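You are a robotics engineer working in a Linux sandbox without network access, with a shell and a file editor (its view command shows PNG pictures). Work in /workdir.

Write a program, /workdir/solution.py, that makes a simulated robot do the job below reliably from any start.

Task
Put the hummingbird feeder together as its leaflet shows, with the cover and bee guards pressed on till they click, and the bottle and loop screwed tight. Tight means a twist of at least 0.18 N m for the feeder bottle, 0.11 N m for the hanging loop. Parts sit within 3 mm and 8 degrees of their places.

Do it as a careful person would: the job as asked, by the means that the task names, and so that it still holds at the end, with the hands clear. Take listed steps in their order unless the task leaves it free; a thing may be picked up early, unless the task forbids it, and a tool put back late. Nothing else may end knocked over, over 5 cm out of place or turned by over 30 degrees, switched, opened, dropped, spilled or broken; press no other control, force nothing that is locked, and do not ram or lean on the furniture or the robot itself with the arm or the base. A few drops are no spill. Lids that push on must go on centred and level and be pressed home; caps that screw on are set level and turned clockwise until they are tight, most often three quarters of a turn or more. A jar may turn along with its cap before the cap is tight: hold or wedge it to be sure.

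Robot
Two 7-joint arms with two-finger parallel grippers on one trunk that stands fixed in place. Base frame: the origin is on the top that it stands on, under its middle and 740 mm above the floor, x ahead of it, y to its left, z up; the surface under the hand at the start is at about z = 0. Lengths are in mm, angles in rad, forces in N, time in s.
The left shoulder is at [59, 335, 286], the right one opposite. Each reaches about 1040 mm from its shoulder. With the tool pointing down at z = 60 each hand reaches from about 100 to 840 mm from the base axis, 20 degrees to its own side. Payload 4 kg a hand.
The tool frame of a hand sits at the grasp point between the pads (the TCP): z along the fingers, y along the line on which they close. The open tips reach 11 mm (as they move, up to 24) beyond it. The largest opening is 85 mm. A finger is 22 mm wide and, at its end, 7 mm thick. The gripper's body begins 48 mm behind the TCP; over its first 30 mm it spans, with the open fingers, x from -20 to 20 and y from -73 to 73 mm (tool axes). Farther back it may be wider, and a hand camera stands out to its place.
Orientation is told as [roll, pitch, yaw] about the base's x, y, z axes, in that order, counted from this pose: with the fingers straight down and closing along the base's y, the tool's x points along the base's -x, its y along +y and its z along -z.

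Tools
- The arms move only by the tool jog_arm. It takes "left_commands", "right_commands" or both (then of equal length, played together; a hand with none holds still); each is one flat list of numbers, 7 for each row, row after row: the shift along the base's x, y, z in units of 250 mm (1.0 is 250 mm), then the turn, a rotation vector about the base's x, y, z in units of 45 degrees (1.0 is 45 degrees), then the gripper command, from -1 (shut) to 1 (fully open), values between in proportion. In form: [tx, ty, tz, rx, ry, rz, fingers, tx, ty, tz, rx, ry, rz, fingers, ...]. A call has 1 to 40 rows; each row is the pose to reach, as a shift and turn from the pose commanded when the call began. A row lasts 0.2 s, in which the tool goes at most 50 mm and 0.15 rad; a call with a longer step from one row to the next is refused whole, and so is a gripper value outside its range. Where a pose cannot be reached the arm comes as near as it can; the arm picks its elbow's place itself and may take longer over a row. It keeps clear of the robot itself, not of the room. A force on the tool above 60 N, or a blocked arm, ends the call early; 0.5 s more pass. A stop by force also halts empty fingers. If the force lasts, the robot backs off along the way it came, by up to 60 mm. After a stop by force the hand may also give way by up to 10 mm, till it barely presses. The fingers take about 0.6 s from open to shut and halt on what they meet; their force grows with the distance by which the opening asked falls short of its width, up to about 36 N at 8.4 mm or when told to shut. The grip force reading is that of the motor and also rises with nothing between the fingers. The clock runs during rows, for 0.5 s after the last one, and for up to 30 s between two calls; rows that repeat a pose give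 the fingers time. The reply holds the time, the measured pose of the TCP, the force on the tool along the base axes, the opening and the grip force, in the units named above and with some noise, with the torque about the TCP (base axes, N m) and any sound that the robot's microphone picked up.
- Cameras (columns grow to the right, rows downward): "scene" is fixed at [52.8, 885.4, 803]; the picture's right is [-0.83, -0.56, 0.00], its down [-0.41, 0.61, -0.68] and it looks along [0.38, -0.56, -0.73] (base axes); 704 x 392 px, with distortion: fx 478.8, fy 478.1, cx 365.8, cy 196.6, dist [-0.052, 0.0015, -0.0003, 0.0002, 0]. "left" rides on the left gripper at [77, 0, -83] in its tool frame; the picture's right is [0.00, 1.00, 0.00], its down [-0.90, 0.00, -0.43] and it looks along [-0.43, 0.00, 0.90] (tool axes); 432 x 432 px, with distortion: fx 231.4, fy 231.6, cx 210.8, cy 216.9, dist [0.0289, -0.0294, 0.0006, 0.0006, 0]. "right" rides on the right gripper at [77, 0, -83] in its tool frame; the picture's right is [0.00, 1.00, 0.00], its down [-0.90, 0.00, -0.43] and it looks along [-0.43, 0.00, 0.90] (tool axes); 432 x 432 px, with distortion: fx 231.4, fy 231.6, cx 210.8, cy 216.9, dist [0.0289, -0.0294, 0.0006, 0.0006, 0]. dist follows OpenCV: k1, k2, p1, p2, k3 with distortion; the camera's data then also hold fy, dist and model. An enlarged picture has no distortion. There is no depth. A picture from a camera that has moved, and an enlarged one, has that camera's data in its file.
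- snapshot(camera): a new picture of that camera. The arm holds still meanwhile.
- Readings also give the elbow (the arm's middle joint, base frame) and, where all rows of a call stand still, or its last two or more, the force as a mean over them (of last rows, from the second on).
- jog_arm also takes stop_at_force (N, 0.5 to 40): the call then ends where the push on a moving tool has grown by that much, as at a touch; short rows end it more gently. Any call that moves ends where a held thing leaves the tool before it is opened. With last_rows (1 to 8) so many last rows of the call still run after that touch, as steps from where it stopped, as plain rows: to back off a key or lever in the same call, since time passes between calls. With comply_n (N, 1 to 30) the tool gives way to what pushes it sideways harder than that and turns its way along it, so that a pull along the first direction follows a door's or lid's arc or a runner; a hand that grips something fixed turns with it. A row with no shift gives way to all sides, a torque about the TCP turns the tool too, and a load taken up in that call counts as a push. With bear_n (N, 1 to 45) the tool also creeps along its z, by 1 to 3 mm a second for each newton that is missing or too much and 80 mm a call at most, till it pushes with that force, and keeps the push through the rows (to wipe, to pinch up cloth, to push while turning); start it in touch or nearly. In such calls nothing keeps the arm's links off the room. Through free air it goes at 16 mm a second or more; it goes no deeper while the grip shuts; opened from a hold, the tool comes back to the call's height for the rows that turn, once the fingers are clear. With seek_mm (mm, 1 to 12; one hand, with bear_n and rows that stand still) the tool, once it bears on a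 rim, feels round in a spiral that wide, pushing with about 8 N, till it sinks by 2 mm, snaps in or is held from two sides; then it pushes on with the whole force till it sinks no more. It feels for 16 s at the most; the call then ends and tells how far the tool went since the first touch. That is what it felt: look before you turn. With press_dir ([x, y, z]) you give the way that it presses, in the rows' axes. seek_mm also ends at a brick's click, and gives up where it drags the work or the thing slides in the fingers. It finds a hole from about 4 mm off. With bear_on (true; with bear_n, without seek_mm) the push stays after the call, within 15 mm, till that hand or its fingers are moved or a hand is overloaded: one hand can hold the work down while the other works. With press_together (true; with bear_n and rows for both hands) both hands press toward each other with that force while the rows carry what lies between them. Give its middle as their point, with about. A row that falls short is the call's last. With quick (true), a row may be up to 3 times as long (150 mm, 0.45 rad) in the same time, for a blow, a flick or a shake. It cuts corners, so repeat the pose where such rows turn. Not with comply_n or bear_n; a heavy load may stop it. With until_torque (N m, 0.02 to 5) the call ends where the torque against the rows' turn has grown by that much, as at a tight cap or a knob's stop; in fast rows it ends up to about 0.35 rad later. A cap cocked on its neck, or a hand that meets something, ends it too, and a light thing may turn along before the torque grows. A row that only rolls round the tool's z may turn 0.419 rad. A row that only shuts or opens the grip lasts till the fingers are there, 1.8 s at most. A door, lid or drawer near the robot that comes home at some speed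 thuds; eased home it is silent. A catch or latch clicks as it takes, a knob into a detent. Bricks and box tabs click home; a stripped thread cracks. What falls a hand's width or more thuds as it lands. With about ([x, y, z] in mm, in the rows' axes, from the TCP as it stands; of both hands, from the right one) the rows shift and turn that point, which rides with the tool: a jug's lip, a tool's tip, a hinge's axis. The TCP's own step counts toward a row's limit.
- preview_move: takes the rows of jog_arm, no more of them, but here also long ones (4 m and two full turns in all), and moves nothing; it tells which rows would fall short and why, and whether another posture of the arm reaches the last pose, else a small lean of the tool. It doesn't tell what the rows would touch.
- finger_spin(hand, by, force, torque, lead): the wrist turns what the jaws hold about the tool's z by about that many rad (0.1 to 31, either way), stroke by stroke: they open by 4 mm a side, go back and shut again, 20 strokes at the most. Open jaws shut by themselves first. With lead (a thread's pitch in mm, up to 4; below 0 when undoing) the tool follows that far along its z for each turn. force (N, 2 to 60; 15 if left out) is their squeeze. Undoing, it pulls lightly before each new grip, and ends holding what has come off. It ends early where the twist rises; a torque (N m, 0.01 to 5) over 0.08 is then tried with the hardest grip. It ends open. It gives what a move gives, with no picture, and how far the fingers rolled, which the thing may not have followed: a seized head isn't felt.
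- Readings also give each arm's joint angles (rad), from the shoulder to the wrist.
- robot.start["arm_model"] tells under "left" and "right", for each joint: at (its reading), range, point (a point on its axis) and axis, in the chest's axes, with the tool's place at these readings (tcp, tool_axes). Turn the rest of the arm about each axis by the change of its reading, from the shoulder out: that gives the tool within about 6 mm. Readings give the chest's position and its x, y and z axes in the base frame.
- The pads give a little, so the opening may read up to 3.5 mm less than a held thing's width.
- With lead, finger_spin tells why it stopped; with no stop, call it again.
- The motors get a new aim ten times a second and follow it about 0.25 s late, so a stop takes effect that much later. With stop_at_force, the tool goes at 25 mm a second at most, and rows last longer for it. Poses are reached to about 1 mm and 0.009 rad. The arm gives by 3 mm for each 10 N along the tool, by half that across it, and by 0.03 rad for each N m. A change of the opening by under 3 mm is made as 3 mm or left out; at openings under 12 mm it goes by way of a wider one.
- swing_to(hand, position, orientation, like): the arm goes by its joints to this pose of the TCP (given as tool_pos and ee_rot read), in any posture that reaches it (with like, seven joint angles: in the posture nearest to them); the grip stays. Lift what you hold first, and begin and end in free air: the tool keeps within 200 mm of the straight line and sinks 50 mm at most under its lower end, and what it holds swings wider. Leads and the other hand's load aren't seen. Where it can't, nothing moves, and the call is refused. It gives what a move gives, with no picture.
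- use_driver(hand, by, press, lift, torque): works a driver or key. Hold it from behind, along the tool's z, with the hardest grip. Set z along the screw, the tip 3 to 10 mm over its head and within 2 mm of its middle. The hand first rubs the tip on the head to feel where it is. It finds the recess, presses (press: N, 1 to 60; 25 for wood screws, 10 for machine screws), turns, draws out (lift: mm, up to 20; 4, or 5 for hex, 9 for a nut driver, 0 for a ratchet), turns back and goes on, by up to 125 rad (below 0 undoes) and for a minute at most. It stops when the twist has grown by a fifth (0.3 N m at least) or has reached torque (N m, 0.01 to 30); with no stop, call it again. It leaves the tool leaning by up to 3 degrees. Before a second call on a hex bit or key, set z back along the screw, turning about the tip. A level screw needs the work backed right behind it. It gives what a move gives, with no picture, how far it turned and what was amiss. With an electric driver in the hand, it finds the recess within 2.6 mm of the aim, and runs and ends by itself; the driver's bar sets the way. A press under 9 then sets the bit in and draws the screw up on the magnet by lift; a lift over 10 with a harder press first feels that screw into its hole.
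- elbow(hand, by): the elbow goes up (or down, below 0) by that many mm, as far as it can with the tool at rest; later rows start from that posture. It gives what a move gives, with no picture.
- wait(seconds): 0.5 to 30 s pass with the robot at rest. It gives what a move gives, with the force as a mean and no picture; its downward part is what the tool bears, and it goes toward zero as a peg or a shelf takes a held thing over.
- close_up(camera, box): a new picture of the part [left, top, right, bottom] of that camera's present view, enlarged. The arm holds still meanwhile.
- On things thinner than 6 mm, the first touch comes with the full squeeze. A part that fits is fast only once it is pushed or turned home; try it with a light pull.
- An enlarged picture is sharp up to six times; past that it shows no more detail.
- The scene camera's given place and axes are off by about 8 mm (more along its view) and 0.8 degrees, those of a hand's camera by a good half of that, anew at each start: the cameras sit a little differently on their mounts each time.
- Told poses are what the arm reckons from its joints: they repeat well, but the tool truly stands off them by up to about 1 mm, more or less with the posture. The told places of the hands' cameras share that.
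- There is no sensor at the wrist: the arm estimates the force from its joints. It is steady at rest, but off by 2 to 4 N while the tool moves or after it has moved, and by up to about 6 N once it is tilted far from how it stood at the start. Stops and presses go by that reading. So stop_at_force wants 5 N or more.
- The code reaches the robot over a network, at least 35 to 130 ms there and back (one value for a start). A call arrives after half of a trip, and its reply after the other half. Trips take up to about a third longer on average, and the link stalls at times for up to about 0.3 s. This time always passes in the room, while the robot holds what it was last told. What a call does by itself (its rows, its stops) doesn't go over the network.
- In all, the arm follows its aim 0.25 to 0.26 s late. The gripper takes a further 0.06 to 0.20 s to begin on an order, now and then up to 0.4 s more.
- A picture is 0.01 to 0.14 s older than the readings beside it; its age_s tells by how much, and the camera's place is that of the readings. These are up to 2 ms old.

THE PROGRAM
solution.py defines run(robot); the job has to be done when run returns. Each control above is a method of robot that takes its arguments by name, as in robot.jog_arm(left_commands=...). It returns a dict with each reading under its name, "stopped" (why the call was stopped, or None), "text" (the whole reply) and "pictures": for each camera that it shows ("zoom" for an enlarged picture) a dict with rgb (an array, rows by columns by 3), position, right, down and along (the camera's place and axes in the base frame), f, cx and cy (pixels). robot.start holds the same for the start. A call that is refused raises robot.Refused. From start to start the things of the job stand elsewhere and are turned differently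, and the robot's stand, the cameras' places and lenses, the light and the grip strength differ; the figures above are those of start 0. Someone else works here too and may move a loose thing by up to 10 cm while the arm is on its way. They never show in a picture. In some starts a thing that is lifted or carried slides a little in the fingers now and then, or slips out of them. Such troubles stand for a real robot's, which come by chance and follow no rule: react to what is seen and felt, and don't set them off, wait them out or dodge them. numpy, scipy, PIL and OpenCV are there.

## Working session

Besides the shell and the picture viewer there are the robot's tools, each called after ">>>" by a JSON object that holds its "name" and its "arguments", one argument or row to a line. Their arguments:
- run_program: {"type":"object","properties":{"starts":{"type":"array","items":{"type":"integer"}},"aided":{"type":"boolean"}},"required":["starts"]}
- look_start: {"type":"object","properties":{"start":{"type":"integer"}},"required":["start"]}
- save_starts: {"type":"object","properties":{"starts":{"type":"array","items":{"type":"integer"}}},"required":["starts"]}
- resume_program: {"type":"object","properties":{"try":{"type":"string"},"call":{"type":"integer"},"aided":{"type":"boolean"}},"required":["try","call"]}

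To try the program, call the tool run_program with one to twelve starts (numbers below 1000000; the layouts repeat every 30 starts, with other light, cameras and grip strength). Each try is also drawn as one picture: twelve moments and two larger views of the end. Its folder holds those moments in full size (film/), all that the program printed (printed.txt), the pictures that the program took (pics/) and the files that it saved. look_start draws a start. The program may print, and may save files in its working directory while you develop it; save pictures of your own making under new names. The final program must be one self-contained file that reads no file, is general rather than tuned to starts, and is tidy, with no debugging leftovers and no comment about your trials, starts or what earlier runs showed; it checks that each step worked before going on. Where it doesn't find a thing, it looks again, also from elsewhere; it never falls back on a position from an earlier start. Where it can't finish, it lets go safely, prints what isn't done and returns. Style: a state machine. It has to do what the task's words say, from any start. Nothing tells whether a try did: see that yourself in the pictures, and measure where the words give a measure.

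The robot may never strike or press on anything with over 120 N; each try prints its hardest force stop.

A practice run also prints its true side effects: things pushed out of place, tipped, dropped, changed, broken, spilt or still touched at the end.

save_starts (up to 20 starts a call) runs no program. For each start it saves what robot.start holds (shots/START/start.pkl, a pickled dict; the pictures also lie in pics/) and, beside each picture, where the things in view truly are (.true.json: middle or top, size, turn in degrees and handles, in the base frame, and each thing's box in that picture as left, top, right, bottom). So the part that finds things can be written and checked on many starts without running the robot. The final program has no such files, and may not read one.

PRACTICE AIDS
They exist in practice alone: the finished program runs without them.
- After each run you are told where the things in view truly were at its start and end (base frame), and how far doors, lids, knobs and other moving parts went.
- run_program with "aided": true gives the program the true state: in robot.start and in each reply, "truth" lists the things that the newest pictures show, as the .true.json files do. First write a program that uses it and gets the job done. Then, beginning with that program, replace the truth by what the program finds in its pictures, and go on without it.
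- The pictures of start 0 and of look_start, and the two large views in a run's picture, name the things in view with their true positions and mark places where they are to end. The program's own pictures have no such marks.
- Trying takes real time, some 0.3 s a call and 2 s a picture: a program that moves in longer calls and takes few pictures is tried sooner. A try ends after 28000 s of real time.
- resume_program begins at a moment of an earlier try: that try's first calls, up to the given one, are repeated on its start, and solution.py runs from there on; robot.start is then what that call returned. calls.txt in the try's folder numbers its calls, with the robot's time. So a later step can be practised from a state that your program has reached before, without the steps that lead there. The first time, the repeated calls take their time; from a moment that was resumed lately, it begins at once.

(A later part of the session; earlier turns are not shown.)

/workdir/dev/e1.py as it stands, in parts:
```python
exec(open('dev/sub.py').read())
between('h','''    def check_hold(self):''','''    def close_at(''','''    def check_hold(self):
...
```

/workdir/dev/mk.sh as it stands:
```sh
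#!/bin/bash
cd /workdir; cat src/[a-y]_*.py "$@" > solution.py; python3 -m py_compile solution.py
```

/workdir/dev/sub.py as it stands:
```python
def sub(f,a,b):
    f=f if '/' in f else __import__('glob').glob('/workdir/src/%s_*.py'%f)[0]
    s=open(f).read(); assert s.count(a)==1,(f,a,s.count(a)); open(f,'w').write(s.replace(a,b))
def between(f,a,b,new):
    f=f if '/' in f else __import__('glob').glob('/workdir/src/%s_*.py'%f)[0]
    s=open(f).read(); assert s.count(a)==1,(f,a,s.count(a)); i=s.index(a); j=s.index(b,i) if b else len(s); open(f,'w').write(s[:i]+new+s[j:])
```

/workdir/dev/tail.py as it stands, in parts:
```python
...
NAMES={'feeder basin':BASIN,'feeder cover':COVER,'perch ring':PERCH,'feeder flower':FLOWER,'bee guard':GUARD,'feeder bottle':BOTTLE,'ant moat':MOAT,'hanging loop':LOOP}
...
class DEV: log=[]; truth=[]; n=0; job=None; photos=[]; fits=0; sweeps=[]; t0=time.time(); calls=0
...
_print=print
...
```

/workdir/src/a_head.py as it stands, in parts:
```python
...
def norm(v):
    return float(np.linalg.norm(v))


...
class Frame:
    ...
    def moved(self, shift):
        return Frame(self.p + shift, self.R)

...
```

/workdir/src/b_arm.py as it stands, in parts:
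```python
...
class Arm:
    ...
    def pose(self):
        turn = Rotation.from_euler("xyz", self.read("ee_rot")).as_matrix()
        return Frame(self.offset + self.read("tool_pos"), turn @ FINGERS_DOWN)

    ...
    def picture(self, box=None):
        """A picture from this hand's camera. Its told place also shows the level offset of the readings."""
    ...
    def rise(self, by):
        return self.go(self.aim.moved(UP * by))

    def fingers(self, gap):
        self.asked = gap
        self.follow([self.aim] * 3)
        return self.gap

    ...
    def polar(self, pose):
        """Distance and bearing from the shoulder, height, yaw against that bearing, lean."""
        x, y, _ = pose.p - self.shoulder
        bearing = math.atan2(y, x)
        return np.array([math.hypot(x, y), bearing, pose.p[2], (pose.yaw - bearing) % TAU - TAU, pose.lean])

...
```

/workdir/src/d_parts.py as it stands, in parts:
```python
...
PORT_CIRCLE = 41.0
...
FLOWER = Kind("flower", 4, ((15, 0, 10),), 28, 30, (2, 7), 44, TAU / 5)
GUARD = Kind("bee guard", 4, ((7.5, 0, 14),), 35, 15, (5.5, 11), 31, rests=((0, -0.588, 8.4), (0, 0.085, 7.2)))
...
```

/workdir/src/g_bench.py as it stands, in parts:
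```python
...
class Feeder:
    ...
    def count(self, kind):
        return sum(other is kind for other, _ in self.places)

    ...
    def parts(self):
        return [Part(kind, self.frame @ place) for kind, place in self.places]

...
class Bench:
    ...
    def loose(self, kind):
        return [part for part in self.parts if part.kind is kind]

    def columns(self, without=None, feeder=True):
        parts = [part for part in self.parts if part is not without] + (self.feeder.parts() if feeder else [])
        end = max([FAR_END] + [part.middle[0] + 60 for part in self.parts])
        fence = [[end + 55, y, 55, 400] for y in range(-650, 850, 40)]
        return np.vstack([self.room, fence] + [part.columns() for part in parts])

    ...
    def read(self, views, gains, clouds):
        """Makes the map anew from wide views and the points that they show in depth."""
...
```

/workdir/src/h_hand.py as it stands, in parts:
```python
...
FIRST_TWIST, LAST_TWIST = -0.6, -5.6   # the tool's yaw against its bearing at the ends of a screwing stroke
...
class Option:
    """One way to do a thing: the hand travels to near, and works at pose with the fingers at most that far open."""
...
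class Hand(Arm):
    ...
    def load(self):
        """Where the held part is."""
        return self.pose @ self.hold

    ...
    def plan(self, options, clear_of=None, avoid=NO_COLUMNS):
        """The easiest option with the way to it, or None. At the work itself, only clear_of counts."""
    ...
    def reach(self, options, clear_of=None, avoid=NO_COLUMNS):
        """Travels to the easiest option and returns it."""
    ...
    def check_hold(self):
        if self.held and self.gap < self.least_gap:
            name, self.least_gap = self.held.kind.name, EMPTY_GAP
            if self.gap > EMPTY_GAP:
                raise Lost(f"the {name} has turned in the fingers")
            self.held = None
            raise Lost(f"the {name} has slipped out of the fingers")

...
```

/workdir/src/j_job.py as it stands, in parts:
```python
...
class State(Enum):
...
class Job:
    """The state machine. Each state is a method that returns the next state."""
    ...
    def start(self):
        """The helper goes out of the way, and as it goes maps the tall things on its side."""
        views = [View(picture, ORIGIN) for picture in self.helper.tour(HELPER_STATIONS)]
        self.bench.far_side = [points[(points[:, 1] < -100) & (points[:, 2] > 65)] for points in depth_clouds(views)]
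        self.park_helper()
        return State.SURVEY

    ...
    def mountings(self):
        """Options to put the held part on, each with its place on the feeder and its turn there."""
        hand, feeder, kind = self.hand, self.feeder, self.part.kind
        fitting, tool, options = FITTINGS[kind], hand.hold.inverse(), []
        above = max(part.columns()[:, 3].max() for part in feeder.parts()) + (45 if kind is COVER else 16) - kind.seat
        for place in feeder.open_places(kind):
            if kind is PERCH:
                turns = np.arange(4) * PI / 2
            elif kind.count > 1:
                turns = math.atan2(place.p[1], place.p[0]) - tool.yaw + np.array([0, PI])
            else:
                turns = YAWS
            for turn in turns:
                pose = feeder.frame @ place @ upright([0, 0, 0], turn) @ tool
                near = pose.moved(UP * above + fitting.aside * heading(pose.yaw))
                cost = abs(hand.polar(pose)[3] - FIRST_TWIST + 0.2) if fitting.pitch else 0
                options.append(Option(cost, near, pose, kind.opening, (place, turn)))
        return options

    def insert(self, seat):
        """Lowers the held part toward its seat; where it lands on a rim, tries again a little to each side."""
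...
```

>>> {"name": "run_program", "arguments": {
  "starts": [0,2,5,12,21,23],
  "aided": true
}}

```text
start 0: the program ran to its end; ended at 309 s after 249 calls; force stops 0; side effects: none; picture: runs/060_start0/film.png
truly, at the start (base frame, mm): feeder basin middle [289.0, 342.0, 12.0], turned -92.0 degrees; perch ring middle [263.0, 168.0, 12.0], turned -84.0 degrees; feeder flower middle [351.0, 486.0, 5.0], turned -149.0 degrees; feeder flower middle [408.0, 285.0, 5.0], turned -116.0 degrees; feeder flower middle [521.0, 35.0, 5.0], turned 140.0 degrees; feeder flower middle [542.0, 130.0, 5.0], turned 59.0 degrees; ant moat middle [479.0, 519.0, 11.0], turned -110.0 degrees; feeder cover middle [196.0, 485.0, 17.0], turned -93.0 degrees; bee guard middle [406.0, 542.0, 7.0], turned 133.0 degrees; bee guard middle [406.0, 386.0, 7.0], turned -103.0 degrees; bee guard middle [496.0, 330.0, 7.0], turned 160.0 degrees; bee guard middle [382.0, 170.0, 7.0], turned -14.0 degrees; feeder bottle middle [407.0, 631.0, 28.0], turned 27.0 degrees; hanging loop middle [461.0, 219.0, 10.0], turned 10.0 degrees; feeder leaflet middle [634.0, 460.0, 133.0], turned -90.0 degrees; sealing ring middle [385.0, -20.0, 5.0], turned -90.0 degrees
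truly, at the end (base frame, mm): feeder basin middle [382.0, 389.0, 12.0], turned -93.0 degrees; perch ring middle [382.0, 389.0, 26.0], turned -45.0 degrees; feeder flower middle [332.0, 566.0, 5.0], turned 68.0 degrees; feeder flower middle [408.0, 355.0, 40.0], turned -155.0 degrees; feeder flower middle [341.0, 404.0, 34.0], turned 165.0 degrees; feeder flower middle [429.0, 380.0, 36.0], turned 63.0 degrees; ant moat middle [479.0, 519.0, 11.0], turned -110.0 degrees; feeder cover middle [382.0, 389.0, 34.0], turned -135.0 degrees; bee guard middle [406.0, 542.0, 7.0], turned 133.0 degrees; bee guard middle [310.0, 541.0, 7.0], turned -75.0 degrees; bee guard middle [496.0, 330.0, 7.0], turned 160.0 degrees; bee guard middle [382.0, 170.0, 7.0], turned -14.0 degrees; feeder bottle middle [407.0, 631.0, 28.0], turned 117.0 degrees; hanging loop middle [461.0, 219.0, 10.0], turned 10.0 degrees; feeder leaflet middle [634.0, 460.0, 133.0], turned -90.0 degrees
truly, parts that move: spinner crank turns from 0 (shut) to 360 (open) degrees: 0 at the start, 0 to 0 on the way, 0 at the end
  DROP flower from r 70 ['r 183 z 5 tilt 0']
  DROP flower from r 21 ['r 183 z 5 tilt 0', 'r 44 z 40 tilt 138']
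  DROP flower from r 20 ['r 183 z 5 tilt 0', 'r 44 z 40 tilt 139', 'r 49 z 36 tilt 23']
  DROP flower from r 38 ['r 183 z 5 tilt 0', 'r 44 z 40 tilt 139', 'r 43 z 34 tilt 8', 'r 49 z 36 tilt 23']
[249 309s] not done: flower, bee guard, bottle, ant moat, hanging loop

start 2: the program ran to its end; ended at 345 s after 267 calls; force stops 0; side effects: none; picture: runs/060_start2/film.png
truly, at the start (base frame, mm): feeder basin middle [284.0, 186.0, 12.0], turned -97.0 degrees; perch ring middle [194.0, -33.0, 12.0], turned -90.0 degrees; feeder flower middle [358.0, 337.0, 5.0], turned 18.0 degrees; feeder flower middle [476.0, -23.0, 5.0], turned 132.0 degrees; feeder flower middle [184.0, 225.0, 5.0], turned 88.0 degrees; feeder flower middle [442.0, -116.0, 5.0], turned 60.0 degrees; ant moat middle [394.0, 202.0, 11.0], turned 162.0 degrees; feeder cover middle [215.0, 354.0, 17.0], turned -153.0 degrees; bee guard middle [338.0, -107.0, 7.0], turned -94.0 degrees; bee guard middle [464.0, 321.0, 7.0], turned 158.0 degrees; bee guard middle [538.0, -24.0, 7.0], turned 177.0 degrees; bee guard middle [445.0, -222.0, 7.0], turned 35.0 degrees; feeder bottle middle [398.0, 416.0, 28.0], turned 3.0 degrees; hanging loop middle [383.0, 39.0, 10.0], turned -147.0 degrees; feeder leaflet middle [634.0, 260.0, 133.0], turned -90.0 degrees; salad oil bottle middle [770.0, -170.0, 259.0], turned 170.0 degrees
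truly, at the end (base frame, mm): 
truly, parts that move: spinner crank turns from 0 (shut) to 360 (open) degrees: 0 at the start, 0 to 0 on the way, 0 at the end
  DROP flower from r 68 ['r 145 z 5 tilt 0']
  DROP flower from r 26 ['r 145 z 5 tilt 0', 'r 34 z 37 tilt 32']
  DROP flower from r 28 ['r 145 z 5 tilt 0', 'r 40 z 35 tilt 19', 'r 34 z 37 tilt 32']
  DROP flower from r 72 ['r 72 z 71 tilt 0', 'r 145 z 5 tilt 0', 'r 40 z 35 tilt 19', 'r 34 z 37 tilt 32']
[267 345s] not done: flower, bee guard, bottle, ant moat, hanging loop

start 5: the program ran to its end; ended at 316 s after 248 calls; force stops 0; side effects: none; picture: runs/060_start5/film.png
truly, at the start (base frame, mm): feeder basin middle [295.0, 261.0, 12.0], turned -78.0 degrees; perch ring middle [247.0, 73.0, 12.0], turned -97.0 degrees; feeder flower middle [459.0, -31.0, 5.0], turned 158.0 degrees; feeder flower middle [259.0, 381.0, 5.0], turned 153.0 degrees; feeder flower middle [536.0, 74.0, 5.0], turned 146.0 degrees; feeder flower middle [459.0, 234.0, 5.0], turned 133.0 degrees; ant moat middle [411.0, 344.0, 11.0], turned -114.0 degrees; feeder cover middle [158.0, 469.0, 17.0], turned 3.0 degrees; bee guard middle [389.0, 438.0, 7.0], turned 140.0 degrees; bee guard middle [148.0, 310.0, 7.0], turned -53.0 degrees; bee guard middle [466.0, 19.0, 7.0], turned -82.0 degrees; bee guard middle [226.0, -38.0, 7.0], turned -174.0 degrees; feeder bottle middle [477.0, 476.0, 28.0], turned 100.0 degrees; hanging loop middle [488.0, 138.0, 10.0], turned 119.0 degrees; sealing ring middle [385.0, -120.0, 5.0], turned -90.0 degrees; feeder leaflet middle [635.0, 348.0, 133.0], turned -91.0 degrees
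truly, at the end (base frame, mm): feeder basin middle [373.0, 174.0, 12.0], turned -92.0 degrees; perch ring middle [373.0, 174.0, 26.0], turned -75.0 degrees; feeder flower middle [364.0, 177.0, 14.0], turned 129.0 degrees; feeder flower middle [379.0, 204.0, 39.0], turned 174.0 degrees; feeder flower middle [452.0, 122.0, 5.0], turned 12.0 degrees; feeder flower middle [389.0, 172.0, 9.0], turned 113.0 degrees; ant moat middle [411.0, 344.0, 11.0], turned -114.0 degrees; feeder cover middle [373.0, 174.0, 34.0], turned -75.0 degrees; bee guard middle [389.0, 438.0, 7.0], turned 140.0 degrees; bee guard middle [148.0, 310.0, 7.0], turned -53.0 degrees; bee guard middle [466.0, 19.0, 7.0], turned -82.0 degrees; bee guard middle [226.0, -38.0, 7.0], turned -174.0 degrees; feeder bottle middle [477.0, 476.0, 28.0], turned 100.0 degrees; hanging loop middle [488.0, 138.0, 10.0], turned 119.0 degrees; feeder leaflet middle [635.0, 348.0, 133.0], turned -91.0 degrees; sealing ring middle [385.0, -120.0, 5.0], turned -90.0 degrees
truly, parts that move: spinner crank turns from 0 (shut) to 360 (open) degrees: 0 at the start, 0 to 0 on the way, 0 at the end
  DROP flower from r 15 ['r 13 z 9 tilt 0']
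  DROP flower from r 27 ['r 94 z 5 tilt 0', 'r 13 z 9 tilt 0']
  DROP flower from r 13 ['r 10 z 14 tilt 155', 'r 94 z 5 tilt 0', 'r 15 z 9 tilt 0']
  DROP flower from r 25 ['r 10 z 14 tilt 155', 'r 31 z 39 tilt 47', 'r 94 z 5 tilt 0', 'r 15 z 9 tilt 0']
[248 316s] not done: flower, bee guard, bottle, ant moat, hanging loop

start 12: the program ran to its end; ended at 458 s after 361 calls; force stops 0; side effects: none; picture: runs/060_start12/film.png
truly, at the start (base frame, mm): feeder basin middle [310.0, 202.0, 12.0], turned -87.0 degrees; perch ring middle [160.0, 36.0, 12.0], turned -165.0 degrees; feeder flower middle [406.0, 123.0, 5.0], turned -4.0 degrees; feeder flower middle [376.0, 385.0, 5.0], turned -97.0 degrees; feeder flower middle [513.0, -93.0, 5.0], turned -163.0 degrees; feeder flower middle [130.0, 218.0, 5.0], turned 126.0 degrees; ant moat middle [314.0, 533.0, 11.0], turned -58.0 degrees; feeder cover middle [261.0, 399.0, 17.0], turned 12.0 degrees; bee guard middle [465.0, 273.0, 7.0], turned 95.0 degrees; bee guard middle [473.0, 211.0, 7.0], turned 113.0 degrees; bee guard middle [347.0, 293.0, 7.0], turned -122.0 degrees; bee guard middle [505.0, 157.0, 7.0], turned 144.0 degrees; feeder bottle middle [440.0, 519.0, 28.0], turned -133.0 degrees; hanging loop middle [169.0, 283.0, 10.0], turned 90.0 degrees; sealing ring middle [385.0, -120.0, 5.0], turned -90.0 degrees; feeder leaflet middle [634.0, 360.0, 133.0], turned -90.0 degrees
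truly, at the end (base frame, mm): feeder basin middle [383.0, 231.0, 12.0], turned -71.0 degrees; perch ring middle [383.0, 231.0, 26.0], turned -120.0 degrees; feeder flower middle [348.0, 252.0, 33.0], turned 9.0 degrees; feeder flower middle [417.0, 209.0, 33.0], turned -128.0 degrees; feeder flower middle [403.0, 266.0, 33.0], turned -147.0 degrees; feeder flower middle [362.0, 196.0, 33.0], turned 107.0 degrees; ant moat middle [314.0, 533.0, 11.0], turned -58.0 degrees; feeder cover middle [383.0, 231.0, 34.0], turned -30.0 degrees; bee guard middle [394.0, 200.0, 11.0], turned 142.0 degrees; bee guard middle [484.0, 190.0, 7.0], turned -82.0 degrees; bee guard middle [473.0, 264.0, 7.0], turned 122.0 degrees; bee guard middle [484.0, 240.0, 7.0], turned 7.0 degrees; feeder bottle middle [440.0, 519.0, 28.0], turned -133.0 degrees; hanging loop middle [169.0, 283.0, 10.0], turned 90.0 degrees; feeder leaflet middle [634.0, 360.0, 133.0], turned -90.0 degrees
truly, parts that move: spinner crank turns from 0 (shut) to 360 (open) degrees: 0 at the start, 0 to 0 on the way, 0 at the end
  DROP bee guard from r 37 ['r 110 z 7 tilt 85']
  DROP bee guard from r 14 ['r 33 z 11 tilt 85', 'r 110 z 7 tilt 85']
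  DROP bee guard from r 62 ['r 33 z 11 tilt 85', 'r 110 z 7 tilt 85', 'r 102 z 7 tilt 85']
  DROP bee guard from r 53 ['r 33 z 11 tilt 85', 'r 110 z 7 tilt 85', 'r 96 z 7 tilt 85', 'r 102 z 7 tilt 85']
[361 458s] not done: bee guard, bottle, ant moat, hanging loop

start 21: the program ran to its end; ended at 433 s after 350 calls; force stops 0; side effects: none; picture: runs/060_start21/film.png
truly, at the start (base frame, mm): feeder basin middle [259.0, 183.0, 12.0], turned -91.0 degrees; perch ring middle [200.0, 33.0, 12.0], turned -88.0 degrees; feeder flower middle [318.0, -89.0, 5.0], turned 119.0 degrees; feeder flower middle [449.0, 90.0, 5.0], turned 71.0 degrees; feeder flower middle [128.0, -98.0, 5.0], turned 116.0 degrees; feeder flower middle [338.0, -19.0, 5.0], turned 169.0 degrees; ant moat middle [85.0, 178.0, 11.0], turned -108.0 degrees; feeder cover middle [258.0, 431.0, 17.0], turned 14.0 degrees; bee guard middle [535.0, 70.0, 7.0], turned -105.0 degrees; bee guard middle [502.0, -24.0, 7.0], turned 102.0 degrees; bee guard middle [387.0, 185.0, 7.0], turned 4.0 degrees; bee guard middle [301.0, 53.0, 7.0], turned -81.0 degrees; feeder bottle middle [369.0, 290.0, 28.0], turned -159.0 degrees; hanging loop middle [450.0, 226.0, 10.0], turned 119.0 degrees; lid middle [720.0, -120.0, 354.0], turned 170.0 degrees; sealing ring middle [335.0, -170.0, 5.0], turned -90.0 degrees
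truly, at the end (base frame, mm): feeder basin middle [342.0, 150.0, 12.0], turned -91.0 degrees; perch ring middle [341.0, 150.0, 26.0], turned -45.0 degrees; feeder flower middle [313.0, 179.0, 33.0], turned -136.0 degrees; feeder flower middle [371.0, 180.0, 33.0], turned 100.0 degrees; feeder flower middle [370.0, 121.0, 33.0], turned 162.0 degrees; feeder flower middle [312.0, 121.0, 33.0], turned -161.0 degrees; ant moat middle [85.0, 178.0, 11.0], turned -108.0 degrees; feeder cover middle [342.0, 150.0, 34.0], turned -45.0 degrees; bee guard middle [351.0, -15.0, 7.0], turned 107.0 degrees; bee guard middle [387.0, -3.0, 7.0], turned 117.0 degrees; bee guard middle [336.0, 154.0, 11.0], turned -8.0 degrees; bee guard middle [341.0, 67.0, 7.0], turned -108.0 degrees; feeder bottle middle [369.0, 290.0, 28.0], turned -159.0 degrees; hanging loop middle [450.0, 226.0, 10.0], turned 119.0 degrees; feeder leaflet middle [584.0, 310.0, 133.0], turned -90.0 degrees; topping cup middle [310.0, -545.0, 17.0], turned -90.0 degrees
truly, parts that move: spinner crank turns from 0 (shut) to 360 (open) degrees: 0 at the start, 0 to 0 on the way, 0 at the end
  DROP bee guard from r 45 ['r 84 z 7 tilt 0']
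  DROP bee guard from r 32 ['r 166 z 7 tilt 85', 'r 84 z 7 tilt 0']
  DROP bee guard from r 43 ['r 166 z 7 tilt 85', 'r 160 z 7 tilt 85', 'r 84 z 7 tilt 0']
  DROP bee guard from r 7 ['r 166 z 7 tilt 85', 'r 160 z 7 tilt 85', 'r 7 z 11 tilt 0', 'r 84 z 7 tilt 0']
[350 433s] not done: bee guard, bottle, ant moat, hanging loop

start 23: the program ran to its end; ended at 434 s after 344 calls; force stops 0; side effects: none; picture: runs/060_start23/film.png
truly, at the start (base frame, mm): feeder basin middle [251.0, 413.0, 12.0], turned -95.0 degrees; perch ring middle [240.0, 198.0, 12.0], turned -15.0 degrees; feeder flower middle [394.0, 244.0, 5.0], turned -110.0 degrees; feeder flower middle [356.0, 482.0, 5.0], turned -171.0 degrees; feeder flower middle [547.0, 123.0, 5.0], turned 172.0 degrees; feeder flower middle [129.0, 456.0, 5.0], turned 174.0 degrees; ant moat middle [265.0, 661.0, 11.0], turned 71.0 degrees; feeder cover middle [133.0, 568.0, 17.0], turned -159.0 degrees; bee guard middle [250.0, 519.0, 7.0], turned -123.0 degrees; bee guard middle [411.0, 391.0, 7.0], turned -40.0 degrees; bee guard middle [416.0, 464.0, 7.0], turned -155.0 degrees; bee guard middle [345.0, 401.0, 7.0], turned -119.0 degrees; feeder bottle middle [385.0, 589.0, 28.0], turned 90.0 degrees; hanging loop middle [360.0, 343.0, 10.0], turned 76.0 degrees; feeder leaflet middle [589.0, 499.0, 133.0], turned -90.0 degrees; sealing ring middle [335.0, 30.0, 5.0], turned -90.0 degrees
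truly, at the end (base frame, mm): feeder basin middle [445.0, 142.0, 12.0], turned -139.0 degrees; perch ring middle [444.0, 142.0, 26.0], turned 15.0 degrees; feeder flower middle [435.0, 181.0, 33.0], turned -94.0 degrees; feeder flower middle [455.0, 102.0, 33.0], turned -156.0 degrees; feeder flower middle [405.0, 131.0, 33.0], turned -172.0 degrees; feeder flower middle [484.0, 153.0, 33.0], turned 139.0 degrees; ant moat middle [265.0, 661.0, 11.0], turned 71.0 degrees; feeder cover middle [445.0, 142.0, 34.0], turned 105.0 degrees; bee guard middle [312.0, 184.0, 7.0], turned 23.0 degrees; bee guard middle [434.0, 238.0, 7.0], turned 47.0 degrees; bee guard middle [597.0, 304.0, 10.0], turned -36.0 degrees; bee guard middle [390.0, 206.0, 7.0], turned -40.0 degrees; feeder bottle middle [385.0, 589.0, 28.0], turned 90.0 degrees; hanging loop middle [360.0, 343.0, 10.0], turned 76.0 degrees; sealing ring middle [335.0, 30.0, 5.0], turned -90.0 degrees; medium fountain tier middle [360.0, -70.0, 14.0], turned -90.0 degrees
truly, parts that move: spinner crank turns from 0 (shut) to 360 (open) degrees: 0 at the start, 0 to 0 on the way, 0 at the end
  DROP bee guard from r 28 ['r 98 z 7 tilt 85']
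  DROP bee guard from r 69 ['r 98 z 7 tilt 85', 'r 86 z 7 tilt 85']
  DROP bee guard from r 17 ['r 98 z 7 tilt 85', 'r 223 z 10 tilt 85', 'r 86 z 7 tilt 85']
  DROP bee guard from r 80 ['r 140 z 7 tilt 180', 'r 98 z 7 tilt 85', 'r 223 z 10 tilt 85', 'r 86 z 7 tilt 85']
[344 434s] not done: bee guard, bottle, ant moat, hanging loop
```

```bash
cd /workdir; python - <<'E'
exec(open('dev/sub.py').read())
sub('j','''                cost = abs(hand.polar(pose)[3] - FIRST_TWIST + 0.2) if fitting.pitch else 0
''','''                cost = abs(hand.polar(pose)[3] - FIRST_TWIST + 0.2) if fitting.pitch else 0
                if kind.count > 1:    # small parts come from outside, not across the open neck
                    way = np.linspace(hand.pose.p, near.p, 30) - feeder.frame.p
                    cost = max(0.0, 65 - np.hypot(*way[:, :2].T).min()) / 25 + 2 * (norm(way[-1, :2]) < PORT_CIRCLE)
''')
E
cat > dev/tail_s.py <<'E'


# drop tests of flowers and guards at the feeder
import random
class H: done=set(); rng=random.Random(1)
def drop(job):
    part,hand=job.part,job.hand; kind=part.kind; r=H.rng; key=(kind,job.feeder.count(kind))
    if kind not in (FLOWER,GUARD) or key in H.done: return
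    H.done.add(key)
    o,_=hand.plan(job.mountings(),job.bench.columns(part,feeder=False))
    way=(hand.pose.p-o.near.p)*[1,1,0]; back=r.uniform(0,25)
    q=o.near.moved(way/norm(way)*back); hand.reach([Option(0,q,q,kind.opening)]); at=hand.load.p-job.feeder.frame.p
    hand.fingers(kind.opening); hand.rise(60); hand.fingers(0); hand.picture(); job.link.robot.snapshot(camera='scene')
    f=job.feeder.frame.p; known=[p for p in job.bench.loose(kind)+job.feeder.parts() if p is not part and p.kind is kind]
    _print('  DROP',kind.name,'from r %.0f'%norm(at[:2]),[('r %.0f z %.0f tilt %d'%(norm(np.subtract(t['centre'],f)[:2]),t['centre'][2],t['tilt'])) for t in DEV.truth if NAMES.get(t['name']) is kind and all(norm(np.subtract(t['centre'],p.middle))>8 for p in known)])
    hand.check_hold()
_mount=Job.mount
def mount(job): drop(job); return _mount(job)
Job.mount=mount
_choose=Job.choose
def choose(job):
    if job.feeder.count(GUARD)==4 and not job.owed or job.misses>1: return State.FINISH
    return _choose(job)
Job.choose=choose
_run0=run
def run(robot):
    H.rng=random.Random(int(robot.start['pictures']['scene']['rgb'].sum()))
    _run0(robot)
E
dev/mk.sh dev/tail.py dev/tail_s.py
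```

```text
(no output)
```

>>> {"name": "run_program", "arguments": {
  "starts": [0,3,12,23],
  "aided": true
}}

```text
start 0: the program ran to its end; ended at 1387 s after 931 calls; force stops 0; side effects: none; picture: runs/061_start0/film.png
truly, at the start (base frame, mm): feeder basin middle [289.0, 342.0, 12.0], turned -92.0 degrees; perch ring middle [263.0, 168.0, 12.0], turned -84.0 degrees; feeder flower middle [351.0, 486.0, 5.0], turned -149.0 degrees; feeder flower middle [408.0, 285.0, 5.0], turned -116.0 degrees; feeder flower middle [521.0, 35.0, 5.0], turned 140.0 degrees; feeder flower middle [542.0, 130.0, 5.0], turned 59.0 degrees; ant moat middle [479.0, 519.0, 11.0], turned -110.0 degrees; feeder cover middle [196.0, 485.0, 17.0], turned -93.0 degrees; bee guard middle [406.0, 542.0, 7.0], turned 133.0 degrees; bee guard middle [406.0, 386.0, 7.0], turned -103.0 degrees; bee guard middle [496.0, 330.0, 7.0], turned 160.0 degrees; bee guard middle [382.0, 170.0, 7.0], turned -14.0 degrees; feeder bottle middle [407.0, 631.0, 28.0], turned 27.0 degrees; hanging loop middle [461.0, 219.0, 10.0], turned 10.0 degrees; feeder leaflet middle [634.0, 460.0, 133.0], turned -90.0 degrees; sealing ring middle [385.0, -20.0, 5.0], turned -90.0 degrees
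truly, at the end (base frame, mm): feeder basin middle [444.0, 92.0, 12.0], turned -139.0 degrees; perch ring middle [444.0, 91.0, 26.0], turned -91.0 degrees; feeder flower middle [403.0, 94.0, 33.0], turned -176.0 degrees; feeder flower middle [442.0, 51.0, 33.0], turned -172.0 degrees; feeder flower middle [484.0, 91.0, 33.0], turned 102.0 degrees; feeder flower middle [446.0, 132.0, 33.0], turned -34.0 degrees; ant moat middle [479.0, 519.0, 11.0], turned -110.0 degrees; feeder cover middle [444.0, 92.0, 34.0], turned 177.0 degrees; bee guard middle [485.0, 90.0, 42.0], turned -25.0 degrees; bee guard middle [511.0, 87.0, 26.0], turned 44.0 degrees; bee guard middle [403.0, 94.0, 42.0], turned -62.0 degrees; bee guard middle [446.0, 133.0, 42.0], turned -146.0 degrees; feeder bottle middle [307.0, 496.0, 28.0], turned 117.0 degrees; hanging loop middle [461.0, 219.0, 10.0], turned 10.0 degrees; feeder leaflet middle [634.0, 460.0, 133.0], turned -90.0 degrees
truly, parts that move: spinner crank turns from 0 (shut) to 360 (open) degrees: 0 at the start, 0 to 0 on the way, 0 at the end
[171 218s] fetch: the flower is not where it was
  DROP flower from r 80 ['r 101 z 5 tilt 0']
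[225 304s] mount: the flower has slipped out of the fingers
  DROP flower from r 68 ['r 169 z 5 tilt 180']
[307 416s] mount: the flower has slipped out of the fingers
  DROP flower from r 70 ['r 70 z 71 tilt 0']
[415 596s] mount: the flower has slipped out of the fingers
  DROP flower from r 68 ['r 139 z 5 tilt 0']
[525 782s] mount: the flower has slipped out of the fingers
  DROP bee guard from r 73 ['r 177 z 7 tilt 86']
[618 912s] mount: the bee guard has slipped out of the fingers
  DROP bee guard from r 62 ['r 164 z 7 tilt 85']
[712 1051s] mount: the bee guard has slipped out of the fingers
  DROP bee guard from r 68 ['r 67 z 26 tilt 8']
[812 1201s] mount: the bee guard has slipped out of the fingers
[876 1298s] choose: no bee guard is in sight
[931 1387s] not done: bee guard, bottle, ant moat, hanging loop

start 3: the program ran to its end; ended at 1431 s after 938 calls; force stops 0; side effects: none; picture: runs/061_start3/film.png
truly, at the start (base frame, mm): feeder basin middle [239.0, 306.0, 12.0], turned 95.0 degrees; perch ring middle [239.0, 146.0, 12.0], turned -90.0 degrees; feeder flower middle [362.0, 276.0, 5.0], turned 102.0 degrees; feeder flower middle [382.0, 341.0, 5.0], turned 155.0 degrees; feeder flower middle [359.0, 18.0, 5.0], turned -29.0 degrees; feeder flower middle [479.0, -33.0, 5.0], turned -90.0 degrees; ant moat middle [366.0, 175.0, 11.0], turned 127.0 degrees; feeder cover middle [162.0, 475.0, 17.0], turned 120.0 degrees; bee guard middle [301.0, 409.0, 7.0], turned 35.0 degrees; bee guard middle [410.0, 5.0, 7.0], turned 158.0 degrees; bee guard middle [447.0, 227.0, 7.0], turned -72.0 degrees; bee guard middle [417.0, 107.0, 7.0], turned 5.0 degrees; feeder bottle middle [376.0, 462.0, 28.0], turned -90.0 degrees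; hanging loop middle [164.0, 11.0, 10.0], turned 117.0 degrees; feeder leaflet middle [585.0, 408.0, 133.0], turned -91.0 degrees; sealing ring middle [335.0, -70.0, 5.0], turned -90.0 degrees
truly, at the end (base frame, mm): feeder basin middle [480.0, 30.0, 12.0], turned 20.0 degrees; perch ring middle [481.0, 30.0, 26.0], turned -62.0 degrees; feeder flower middle [500.0, -5.0, 33.0], turned 134.0 degrees; feeder flower middle [516.0, 51.0, 33.0], turned 35.0 degrees; feeder flower middle [444.0, 10.0, 33.0], turned 126.0 degrees; feeder flower middle [459.0, 66.0, 33.0], turned 87.0 degrees; ant moat middle [366.0, 175.0, 11.0], turned 127.0 degrees; feeder cover middle [480.0, 30.0, 34.0], turned 30.0 degrees; bee guard middle [515.0, 51.0, 42.0], turned -127.0 degrees; bee guard middle [459.0, 65.0, 42.0], turned 149.0 degrees; bee guard middle [445.0, 9.0, 42.0], turned -32.0 degrees; bee guard middle [534.0, 69.0, 26.0], turned 150.0 degrees; feeder bottle middle [243.0, 113.0, 28.0], turned 120.0 degrees; hanging loop middle [164.0, 11.0, 10.0], turned 117.0 degrees; sealing ring middle [335.0, -70.0, 5.0], turned -90.0 degrees; fountain bowl middle [215.0, -135.0, 14.0], turned -90.0 degrees
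truly, parts that move: spinner crank turns from 0 (shut) to 360 (open) degrees: 0 at the start, 0 to 0 on the way, 0 at the end
  DROP flower from r 68 ['r 133 z 5 tilt 180']
[216 279s] mount: the flower has slipped out of the fingers
  DROP flower from r 72 ['r 121 z 5 tilt 0']
[324 463s] mount: the flower has slipped out of the fingers
  DROP flower from r 68 ['r 69 z 70 tilt 0']
[399 569s] mount: the flower has slipped out of the fingers
[445 649s] fetch: the left hand finds no clear pose within reach
  DROP flower from r 56 ['r 102 z 5 tilt 0']
[512 767s] mount: the flower has slipped out of the fingers
  DROP bee guard from r 73 ['r 186 z 7 tilt 85']
[592 889s] mount: the bee guard has slipped out of the fingers
  DROP bee guard from r 73 ['r 91 z 8 tilt 125']
[686 1026s] mount: the bee guard has slipped out of the fingers
  DROP bee guard from r 69 ['r 67 z 25 tilt 31']
[820 1242s] mount: the bee guard has slipped out of the fingers
[884 1342s] choose: no bee guard is in sight
[938 1431s] not done: bee guard, bottle, ant moat, hanging loop

start 12: the program ran to its end; ended at 2050 s after 1328 calls; force stops 0; side effects: none; picture: runs/061_start12/film.png
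truly, at the start (base frame, mm): feeder basin middle [310.0, 202.0, 12.0], turned -87.0 degrees; perch ring middle [160.0, 36.0, 12.0], turned -165.0 degrees; feeder flower middle [406.0, 123.0, 5.0], turned -4.0 degrees; feeder flower middle [376.0, 385.0, 5.0], turned -97.0 degrees; feeder flower middle [513.0, -93.0, 5.0], turned -163.0 degrees; feeder flower middle [130.0, 218.0, 5.0], turned 126.0 degrees; ant moat middle [314.0, 533.0, 11.0], turned -58.0 degrees; feeder cover middle [261.0, 399.0, 17.0], turned 12.0 degrees; bee guard middle [465.0, 273.0, 7.0], turned 95.0 degrees; bee guard middle [473.0, 211.0, 7.0], turned 113.0 degrees; bee guard middle [347.0, 293.0, 7.0], turned -122.0 degrees; bee guard middle [505.0, 157.0, 7.0], turned 144.0 degrees; feeder bottle middle [440.0, 519.0, 28.0], turned -133.0 degrees; hanging loop middle [169.0, 283.0, 10.0], turned 90.0 degrees; sealing ring middle [385.0, -120.0, 5.0], turned -90.0 degrees; feeder leaflet middle [634.0, 360.0, 133.0], turned -90.0 degrees
truly, at the end (base frame, mm): feeder basin middle [384.0, 150.0, 12.0], turned -86.0 degrees; perch ring middle [384.0, 151.0, 26.0], turned 151.0 degrees; feeder flower middle [364.0, 115.0, 33.0], turned 12.0 degrees; feeder flower middle [405.0, 185.0, 33.0], turned -67.0 degrees; feeder flower middle [347.0, 171.0, 33.0], turned 152.0 degrees; ant moat middle [314.0, 533.0, 11.0], turned -58.0 degrees; feeder cover middle [384.0, 150.0, 34.0], turned -30.0 degrees; bee guard middle [465.0, 273.0, 7.0], turned 95.0 degrees; bee guard middle [474.0, 206.0, 7.0], turned 121.0 degrees; bee guard middle [347.0, 293.0, 7.0], turned -122.0 degrees; bee guard middle [505.0, 157.0, 7.0], turned 144.0 degrees; feeder bottle middle [440.0, 519.0, 28.0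], turned -133.0 degrees; hanging loop middle [169.0, 283.0, 10.0], turned 90.0 degrees; medium fountain tier middle [410.0, -220.0, 14.0], turned -90.0 degrees; sealing ring middle [385.0, -120.0, 5.0], turned -90.0 degrees; small fountain tier middle [463.0, -320.0, 14.0], turned -90.0 degrees
truly, parts that move: spinner crank turns from 0 (shut) to 360 (open) degrees: 0 at the start, 0 to 0 on the way, 0 at the end
[180 227s] fetch: the fingers did not get a good hold of the perch ring
[183 228s] fetch: the perch ring is not where it was
  DROP flower from r 79 ['r 125 z 5 tilt 0']
[258 334s] mount: the flower has slipped out of the fingers
  DROP flower from r 69 ['r 90 z 5 tilt 0']
[341 448s] mount: the flower has slipped out of the fingers
[385 519s] fetch: the left hand finds no clear pose within reach
  DROP flower from r 58 ['r 108 z 5 tilt 180']
[435 575s] mount: the flower has slipped out of the fingers
  DROP flower from r 4 ['r 6 z 9 tilt 0']
[548 769s] mount: the flower has slipped out of the fingers
[592 839s] fetch: the flower is not where it was
[634 909s] fetch: the flower is not where it was
[676 982s] fetch: the flower is not where it was
[718 1051s] fetch: the flower is not where it was
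[756 1092s] fetch: the left hand finds no clear pose within reach
[756 1092s] fetch: the left hand finds no clear pose within reach
[798 1180s] fetch: the flower is not where it was
[838 1246s] fetch: the flower is not where it was
[877 1288s] fetch: the left hand finds no clear pose within reach
[877 1288s] fetch: the left hand finds no clear pose within reach
[919 1376s] fetch: the flower is not where it was
[961 1447s] fetch: the flower is not where it was
[998 1484s] fetch: the left hand finds no clear pose within reach
[998 1484s] fetch: the left hand finds no clear pose within reach
[1040 1572s] fetch: the flower is not where it was
[1081 1641s] fetch: the flower is not where it was
[1122 1712s] fetch: the flower is not where it was
[1164 1782s] fetch: the flower is not where it was
[1206 1849s] fetch: the flower is not where it was
[1244 1890s] fetch: the left hand finds no clear pose within reach
[1244 1890s] fetch: the left hand finds no clear pose within reach
[1285 1978s] fetch: the flower is not where it was
[1327 2047s] fetch: the flower is not where it was
[1328 2050s] not done: flower, bee guard, bottle, ant moat, hanging loop

start 23: the program ran to its end; ended at 1525 s after 1003 calls; force stops 0; side effects: none; picture: runs/061_start23/film.png
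truly, at the start (base frame, mm): feeder basin middle [251.0, 413.0, 12.0], turned -95.0 degrees; perch ring middle [240.0, 198.0, 12.0], turned -15.0 degrees; feeder flower middle [394.0, 244.0, 5.0], turned -110.0 degrees; feeder flower middle [356.0, 482.0, 5.0], turned -171.0 degrees; feeder flower middle [547.0, 123.0, 5.0], turned 172.0 degrees; feeder flower middle [129.0, 456.0, 5.0], turned 174.0 degrees; ant moat middle [265.0, 661.0, 11.0], turned 71.0 degrees; feeder cover middle [133.0, 568.0, 17.0], turned -159.0 degrees; bee guard middle [250.0, 519.0, 7.0], turned -123.0 degrees; bee guard middle [411.0, 391.0, 7.0], turned -40.0 degrees; bee guard middle [416.0, 464.0, 7.0], turned -155.0 degrees; bee guard middle [345.0, 401.0, 7.0], turned -119.0 degrees; feeder bottle middle [385.0, 589.0, 28.0], turned 90.0 degrees; hanging loop middle [360.0, 343.0, 10.0], turned 76.0 degrees; feeder leaflet middle [589.0, 499.0, 133.0], turned -90.0 degrees; sealing ring middle [335.0, 30.0, 5.0], turned -90.0 degrees
truly, at the end (base frame, mm): feeder basin middle [446.0, 143.0, 12.0], turned -139.0 degrees; perch ring middle [445.0, 143.0, 26.0], turned 15.0 degrees; feeder flower middle [435.0, 182.0, 33.0], turned -141.0 degrees; feeder flower middle [485.0, 154.0, 33.0], turned 129.0 degrees; feeder flower middle [529.0, 151.0, 5.0], turned 6.0 degrees; feeder flower middle [407.0, 132.0, 33.0], turned -60.0 degrees; ant moat middle [265.0, 661.0, 11.0], turned 71.0 degrees; feeder cover middle [446.0, 143.0, 34.0], turned 105.0 degrees; bee guard middle [250.0, 519.0, 7.0], turned -123.0 degrees; bee guard middle [411.0, 391.0, 7.0], turned -40.0 degrees; bee guard middle [416.0, 464.0, 7.0], turned -155.0 degrees; bee guard middle [345.0, 401.0,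 7.0], turned -119.0 degrees; feeder bottle middle [385.0, 589.0, 28.0], turned 90.0 degrees; hanging loop middle [360.0, 343.0, 10.0], turned 76.0 degrees; sealing ring middle [335.0, 30.0, 5.0], turned -90.0 degrees; feeder leaflet middle [589.0, 499.0, 133.0], turned -90.0 degrees
truly, parts that move: spinner crank turns from 0 (shut) to 360 (open) degrees: 0 at the start, 0 to 0 on the way, 0 at the end
  DROP flower from r 76 ['r 137 z 5 tilt 0']
[190 239s] mount: the flower has slipped out of the fingers
  DROP flower from r 72 ['r 84 z 5 tilt 0']
[267 346s] mount: the flower has slipped out of the fingers
[311 417s] fetch: the left hand finds no clear pose within reach
  DROP flower from r 71 ['r 184 z 5 tilt 0']
[362 486s] mount: the flower has slipped out of the fingers
[406 553s] fetch: the flower is not where it was
[467 649s] fetch: the left hand finds no clear pose within reach
[470 653s] fetch: the left hand finds no clear pose within reach
[512 726s] fetch: the left hand finds no clear pose within reach
[515 729s] fetch: the left hand finds no clear pose within reach
[555 798s] fetch: the left hand finds no clear pose within reach
[558 802s] fetch: the left hand finds no clear pose within reach
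[600 871s] fetch: the left hand finds no clear pose within reach
[603 874s] fetch: the left hand finds no clear pose within reach
[644 940s] fetch: the left hand finds no clear pose within reach
[647 944s] fetch: the left hand finds no clear pose within reach
[689 1014s] fetch: the left hand finds no clear pose within reach
[692 1017s] fetch: the left hand finds no clear pose within reach
[734 1088s] fetch: the left hand finds no clear pose within reach
[737 1091s] fetch: the left hand finds no clear pose within reach
[778 1161s] fetch: the left hand finds no clear pose within reach
[781 1164s] fetch: the left hand finds no clear pose within reach
[824 1237s] fetch: the left hand finds no clear pose within reach
[827 1240s] fetch: the left hand finds no clear pose within reach
[869 1310s] fetch: the left hand finds no clear pose within reach
[872 1313s] fetch: the left hand finds no clear pose within reach
[913 1380s] fetch: the left hand finds no clear pose within reach
[916 1382s] fetch: the left hand finds no clear pose within reach
[957 1450s] fetch: the left hand finds no clear pose within reach
[960 1453s] fetch: the left hand finds no clear pose within reach
[1002 1523s] fetch: the left hand finds no clear pose within reach
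[1003 1525s] not done: flower, bee guard, bottle, ant moat, hanging loop
```

```bash
cd /workdir; dev/mk.sh; awk 'length>120' solution.py; python /tmp/lint.py; cp solution.py dev/clean_062.py; rm -rf dev/src_062; cp -r src dev/src_062; diff dev/clean_055.py solution.py | grep '^>' | head -120
```

```text
once __matmul__ 85
once __len__ 895
once survey 1825
once choose 1846
once clear_way 1872
once fetch 1877
once turn_over 1894
once lay_basin 1917
once press 1946
once screw 1966
once confirm 2014
once recover 2027
once finish 2039
attr set()
method Job survey
method Job choose
method Job clear_way
method Job fetch
method Job turn_over
method Job lay_basin
method Job mount
method Job press
method Job screw
method Job tighten
method Job confirm
method Job recover
method Job finish
42 [False, True, True] True --------------------- geometry
123 [False, True, True] True ---------------------- the arm
375 [False, True, True] True --------------------- pictures
476 [False, True, True] True -------------------- the parts
686 [False, True, True] True ---- finding things from above
883 [False, True, True] True  fitting outlines to a picture
1060 [False, True, True] True ------------ what stands where
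1253 [False, True, True] True --------------- planning moves
1577 [False, True, True] True ---------------------- looking
1743 [False, True, True] True ---------------------- the job
[]
>         path = line(self.aim, path[0], ROW_SHIFT + 2, ROW_TURN + 0.005) + path[1:]
> WIDE_KINDS = (BASIN, COVER, PERCH)     # may come to rest on top of another part
> FLAT_KINDS = (FLOWER, MOAT)            # may come to rest on either face
> SMALL_KINDS = (GUARD, LOOP)            # may come to rest in many ways
> LEVEL_KINDS = (FLOWER, GUARD, MOAT)    # go on only with the fingers straight down
> def propped_up(kind, level, bearing, angle):
>     """The frame of a part whose rim is lifted toward the bearing."""
>     return Frame(level.p + UP * kind.radius * math.sin(angle), rotation(angle * heading(bearing - PI / 2)) @ level.R)
> 
> 
>     def propped(self):
>         """A wide part that rests on another."""
>         return self.kind in WIDE_KINDS and self.frame.p[2] > 3
> 
>     @property
>         if self.frame.R[2, 2] > 0.999:
> FAR_END = 660        # beyond this the wide pictures show too little, so anything may stand there
>         end = max([FAR_END] + [part.middle[0] + 60 for part in self.parts])
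>         fence = [[end + 55, y, 55, 400] for y in range(-650, 850, 40)]
>         return np.vstack([self.room, fence] + [part.columns() for part in parts])
>         columns = self.columns(part, feeder=part in self.parts and not part.propped)
>             hits = overview.find(kind, least=0.3 if kind is PERCH else 0.45) if wanted else []
>             hits = sorted((hit for hit in hits if not behind(hit, walls)), key=doubts)
>             others = self.parts + ([] if kind in WIDE_KINDS else together)
>             self.parts += [hit for hit in hits if plausible(hit, others, tall)][:wanted]
>         """The columns of the robot and of the other things. Any over a wide part are its own or errors of depth."""
>         parts = self.parts + self.feeder.parts()
>         columns = room_columns(clouds, parts, least)
>         wide = np.vstack([NO_COLUMNS] + [part.columns() for part in parts if part.kind in WIDE_KINDS])
>         return np.vstack([ROBOT_COLUMNS, columns[distances(columns, wide) > 4]])
>         columns = self.columns(None if part.propped else part)
>         room = np.minimum(distances(points, columns), np.hypot(*(points - self.site)[:, :2].T) - 90) - radius
>     over = tall[tall[:, 3] > own[:, 3].max() + (85 if part.kind in WIDE_KINDS else 30)]
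> def propped_grasps(part):
>     """The grasps of a standing part, tipped as the part is."""
>     level = upright(part.frame.p, part.frame.yaw)
>     for cost, pose, opening, gaps in standing_grasps(Part(part.kind, level)):
>         yield cost, part.frame @ level.inverse() @ pose, opening, gaps
> 
> 
>         ways = propped_grasps(part) if part.propped else standing_grasps(part)
>         if part.propped:
>             self.rise(45)
>             self.check_hold()
> def find_upright(photo, shape, guess, hidden, reach, period=0.0, turn_known=False, free=False):
>     """Fits an upright shape: its place first and then, unless it is round, its turn. If free, it may tip and rise."""
>     def spun_by(frame, angles):
>         return [frame @ upright([0, 0, 0], angle) for angle in angles]
> 
>     slack = (3, 3, 6, 0.15, 0.15) if free else (3, 3, 0, 0, 0)
>     frame = photo.search(shape, spun_by(guess, coarse), reach, hidden)
>     if free:
>         frame = photo.fit(shape, frame, (*slack, 0), hidden, 5).frame
>         frame = photo.fit(shape, frame, (*slack, 0), hidden).frame
>         frame = photo.search(marks, spun_by(frame, np.arange(-period / 2, period / 2, 0.025)), 0, hidden)
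>     return photo.fit(shape, frame, (*slack, 0.1 if period else 0), hidden)
>         fit = find_upright(photo, kind.shape, guess, photo.hand, reach, kind.period, free=part.propped)
>         if part.propped and not Part(kind, fit.frame).propped:
>             return find_part(photo, kind, upright(fit.frame.p * [1, 1, 0], fit.frame.yaw), 4)
>         return fit
>         found, kept = Part(part.kind, fit.frame), fit.frame.R[:, 2] @ part.frame.R[:, 2]
>         return fit.support + 0.002 * (fit.length - norm(found.middle - part.middle)) + 0.03 * kept - 0.2 * found.propped
>     if fit.support > {BASIN: 0.7, PERCH: 0.8, GUARD: 1}.get(part.kind, 0.9):    # a guard looks alike however it rests
>     if kind is BOTTLE:
>     if kind in WIDE_KINDS:
>         level = upright(spot, part.frame.yaw)
>         return [level, level.moved(UP * 20)] + [propped_up(kind, level, k * TAU / 5, 0.3) for k in range(5)]
>         if part.propped:    # what it lay on has yet to be mapped
>             self.put_aside(hand, stand=True)
>             return State.SURVEY
>                 if kind.count > 1:    # small parts come from outside, not across the open neck
>                     way = np.linspace(hand.pose.p, near.p, 30) - feeder.frame.p
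>                     cost = max(0.0, 65 - np.hypot(*way[:, :2].T).min()) / 25 + 2 * (norm(way[-1, :2]) < PORT_CIRCLE)
```

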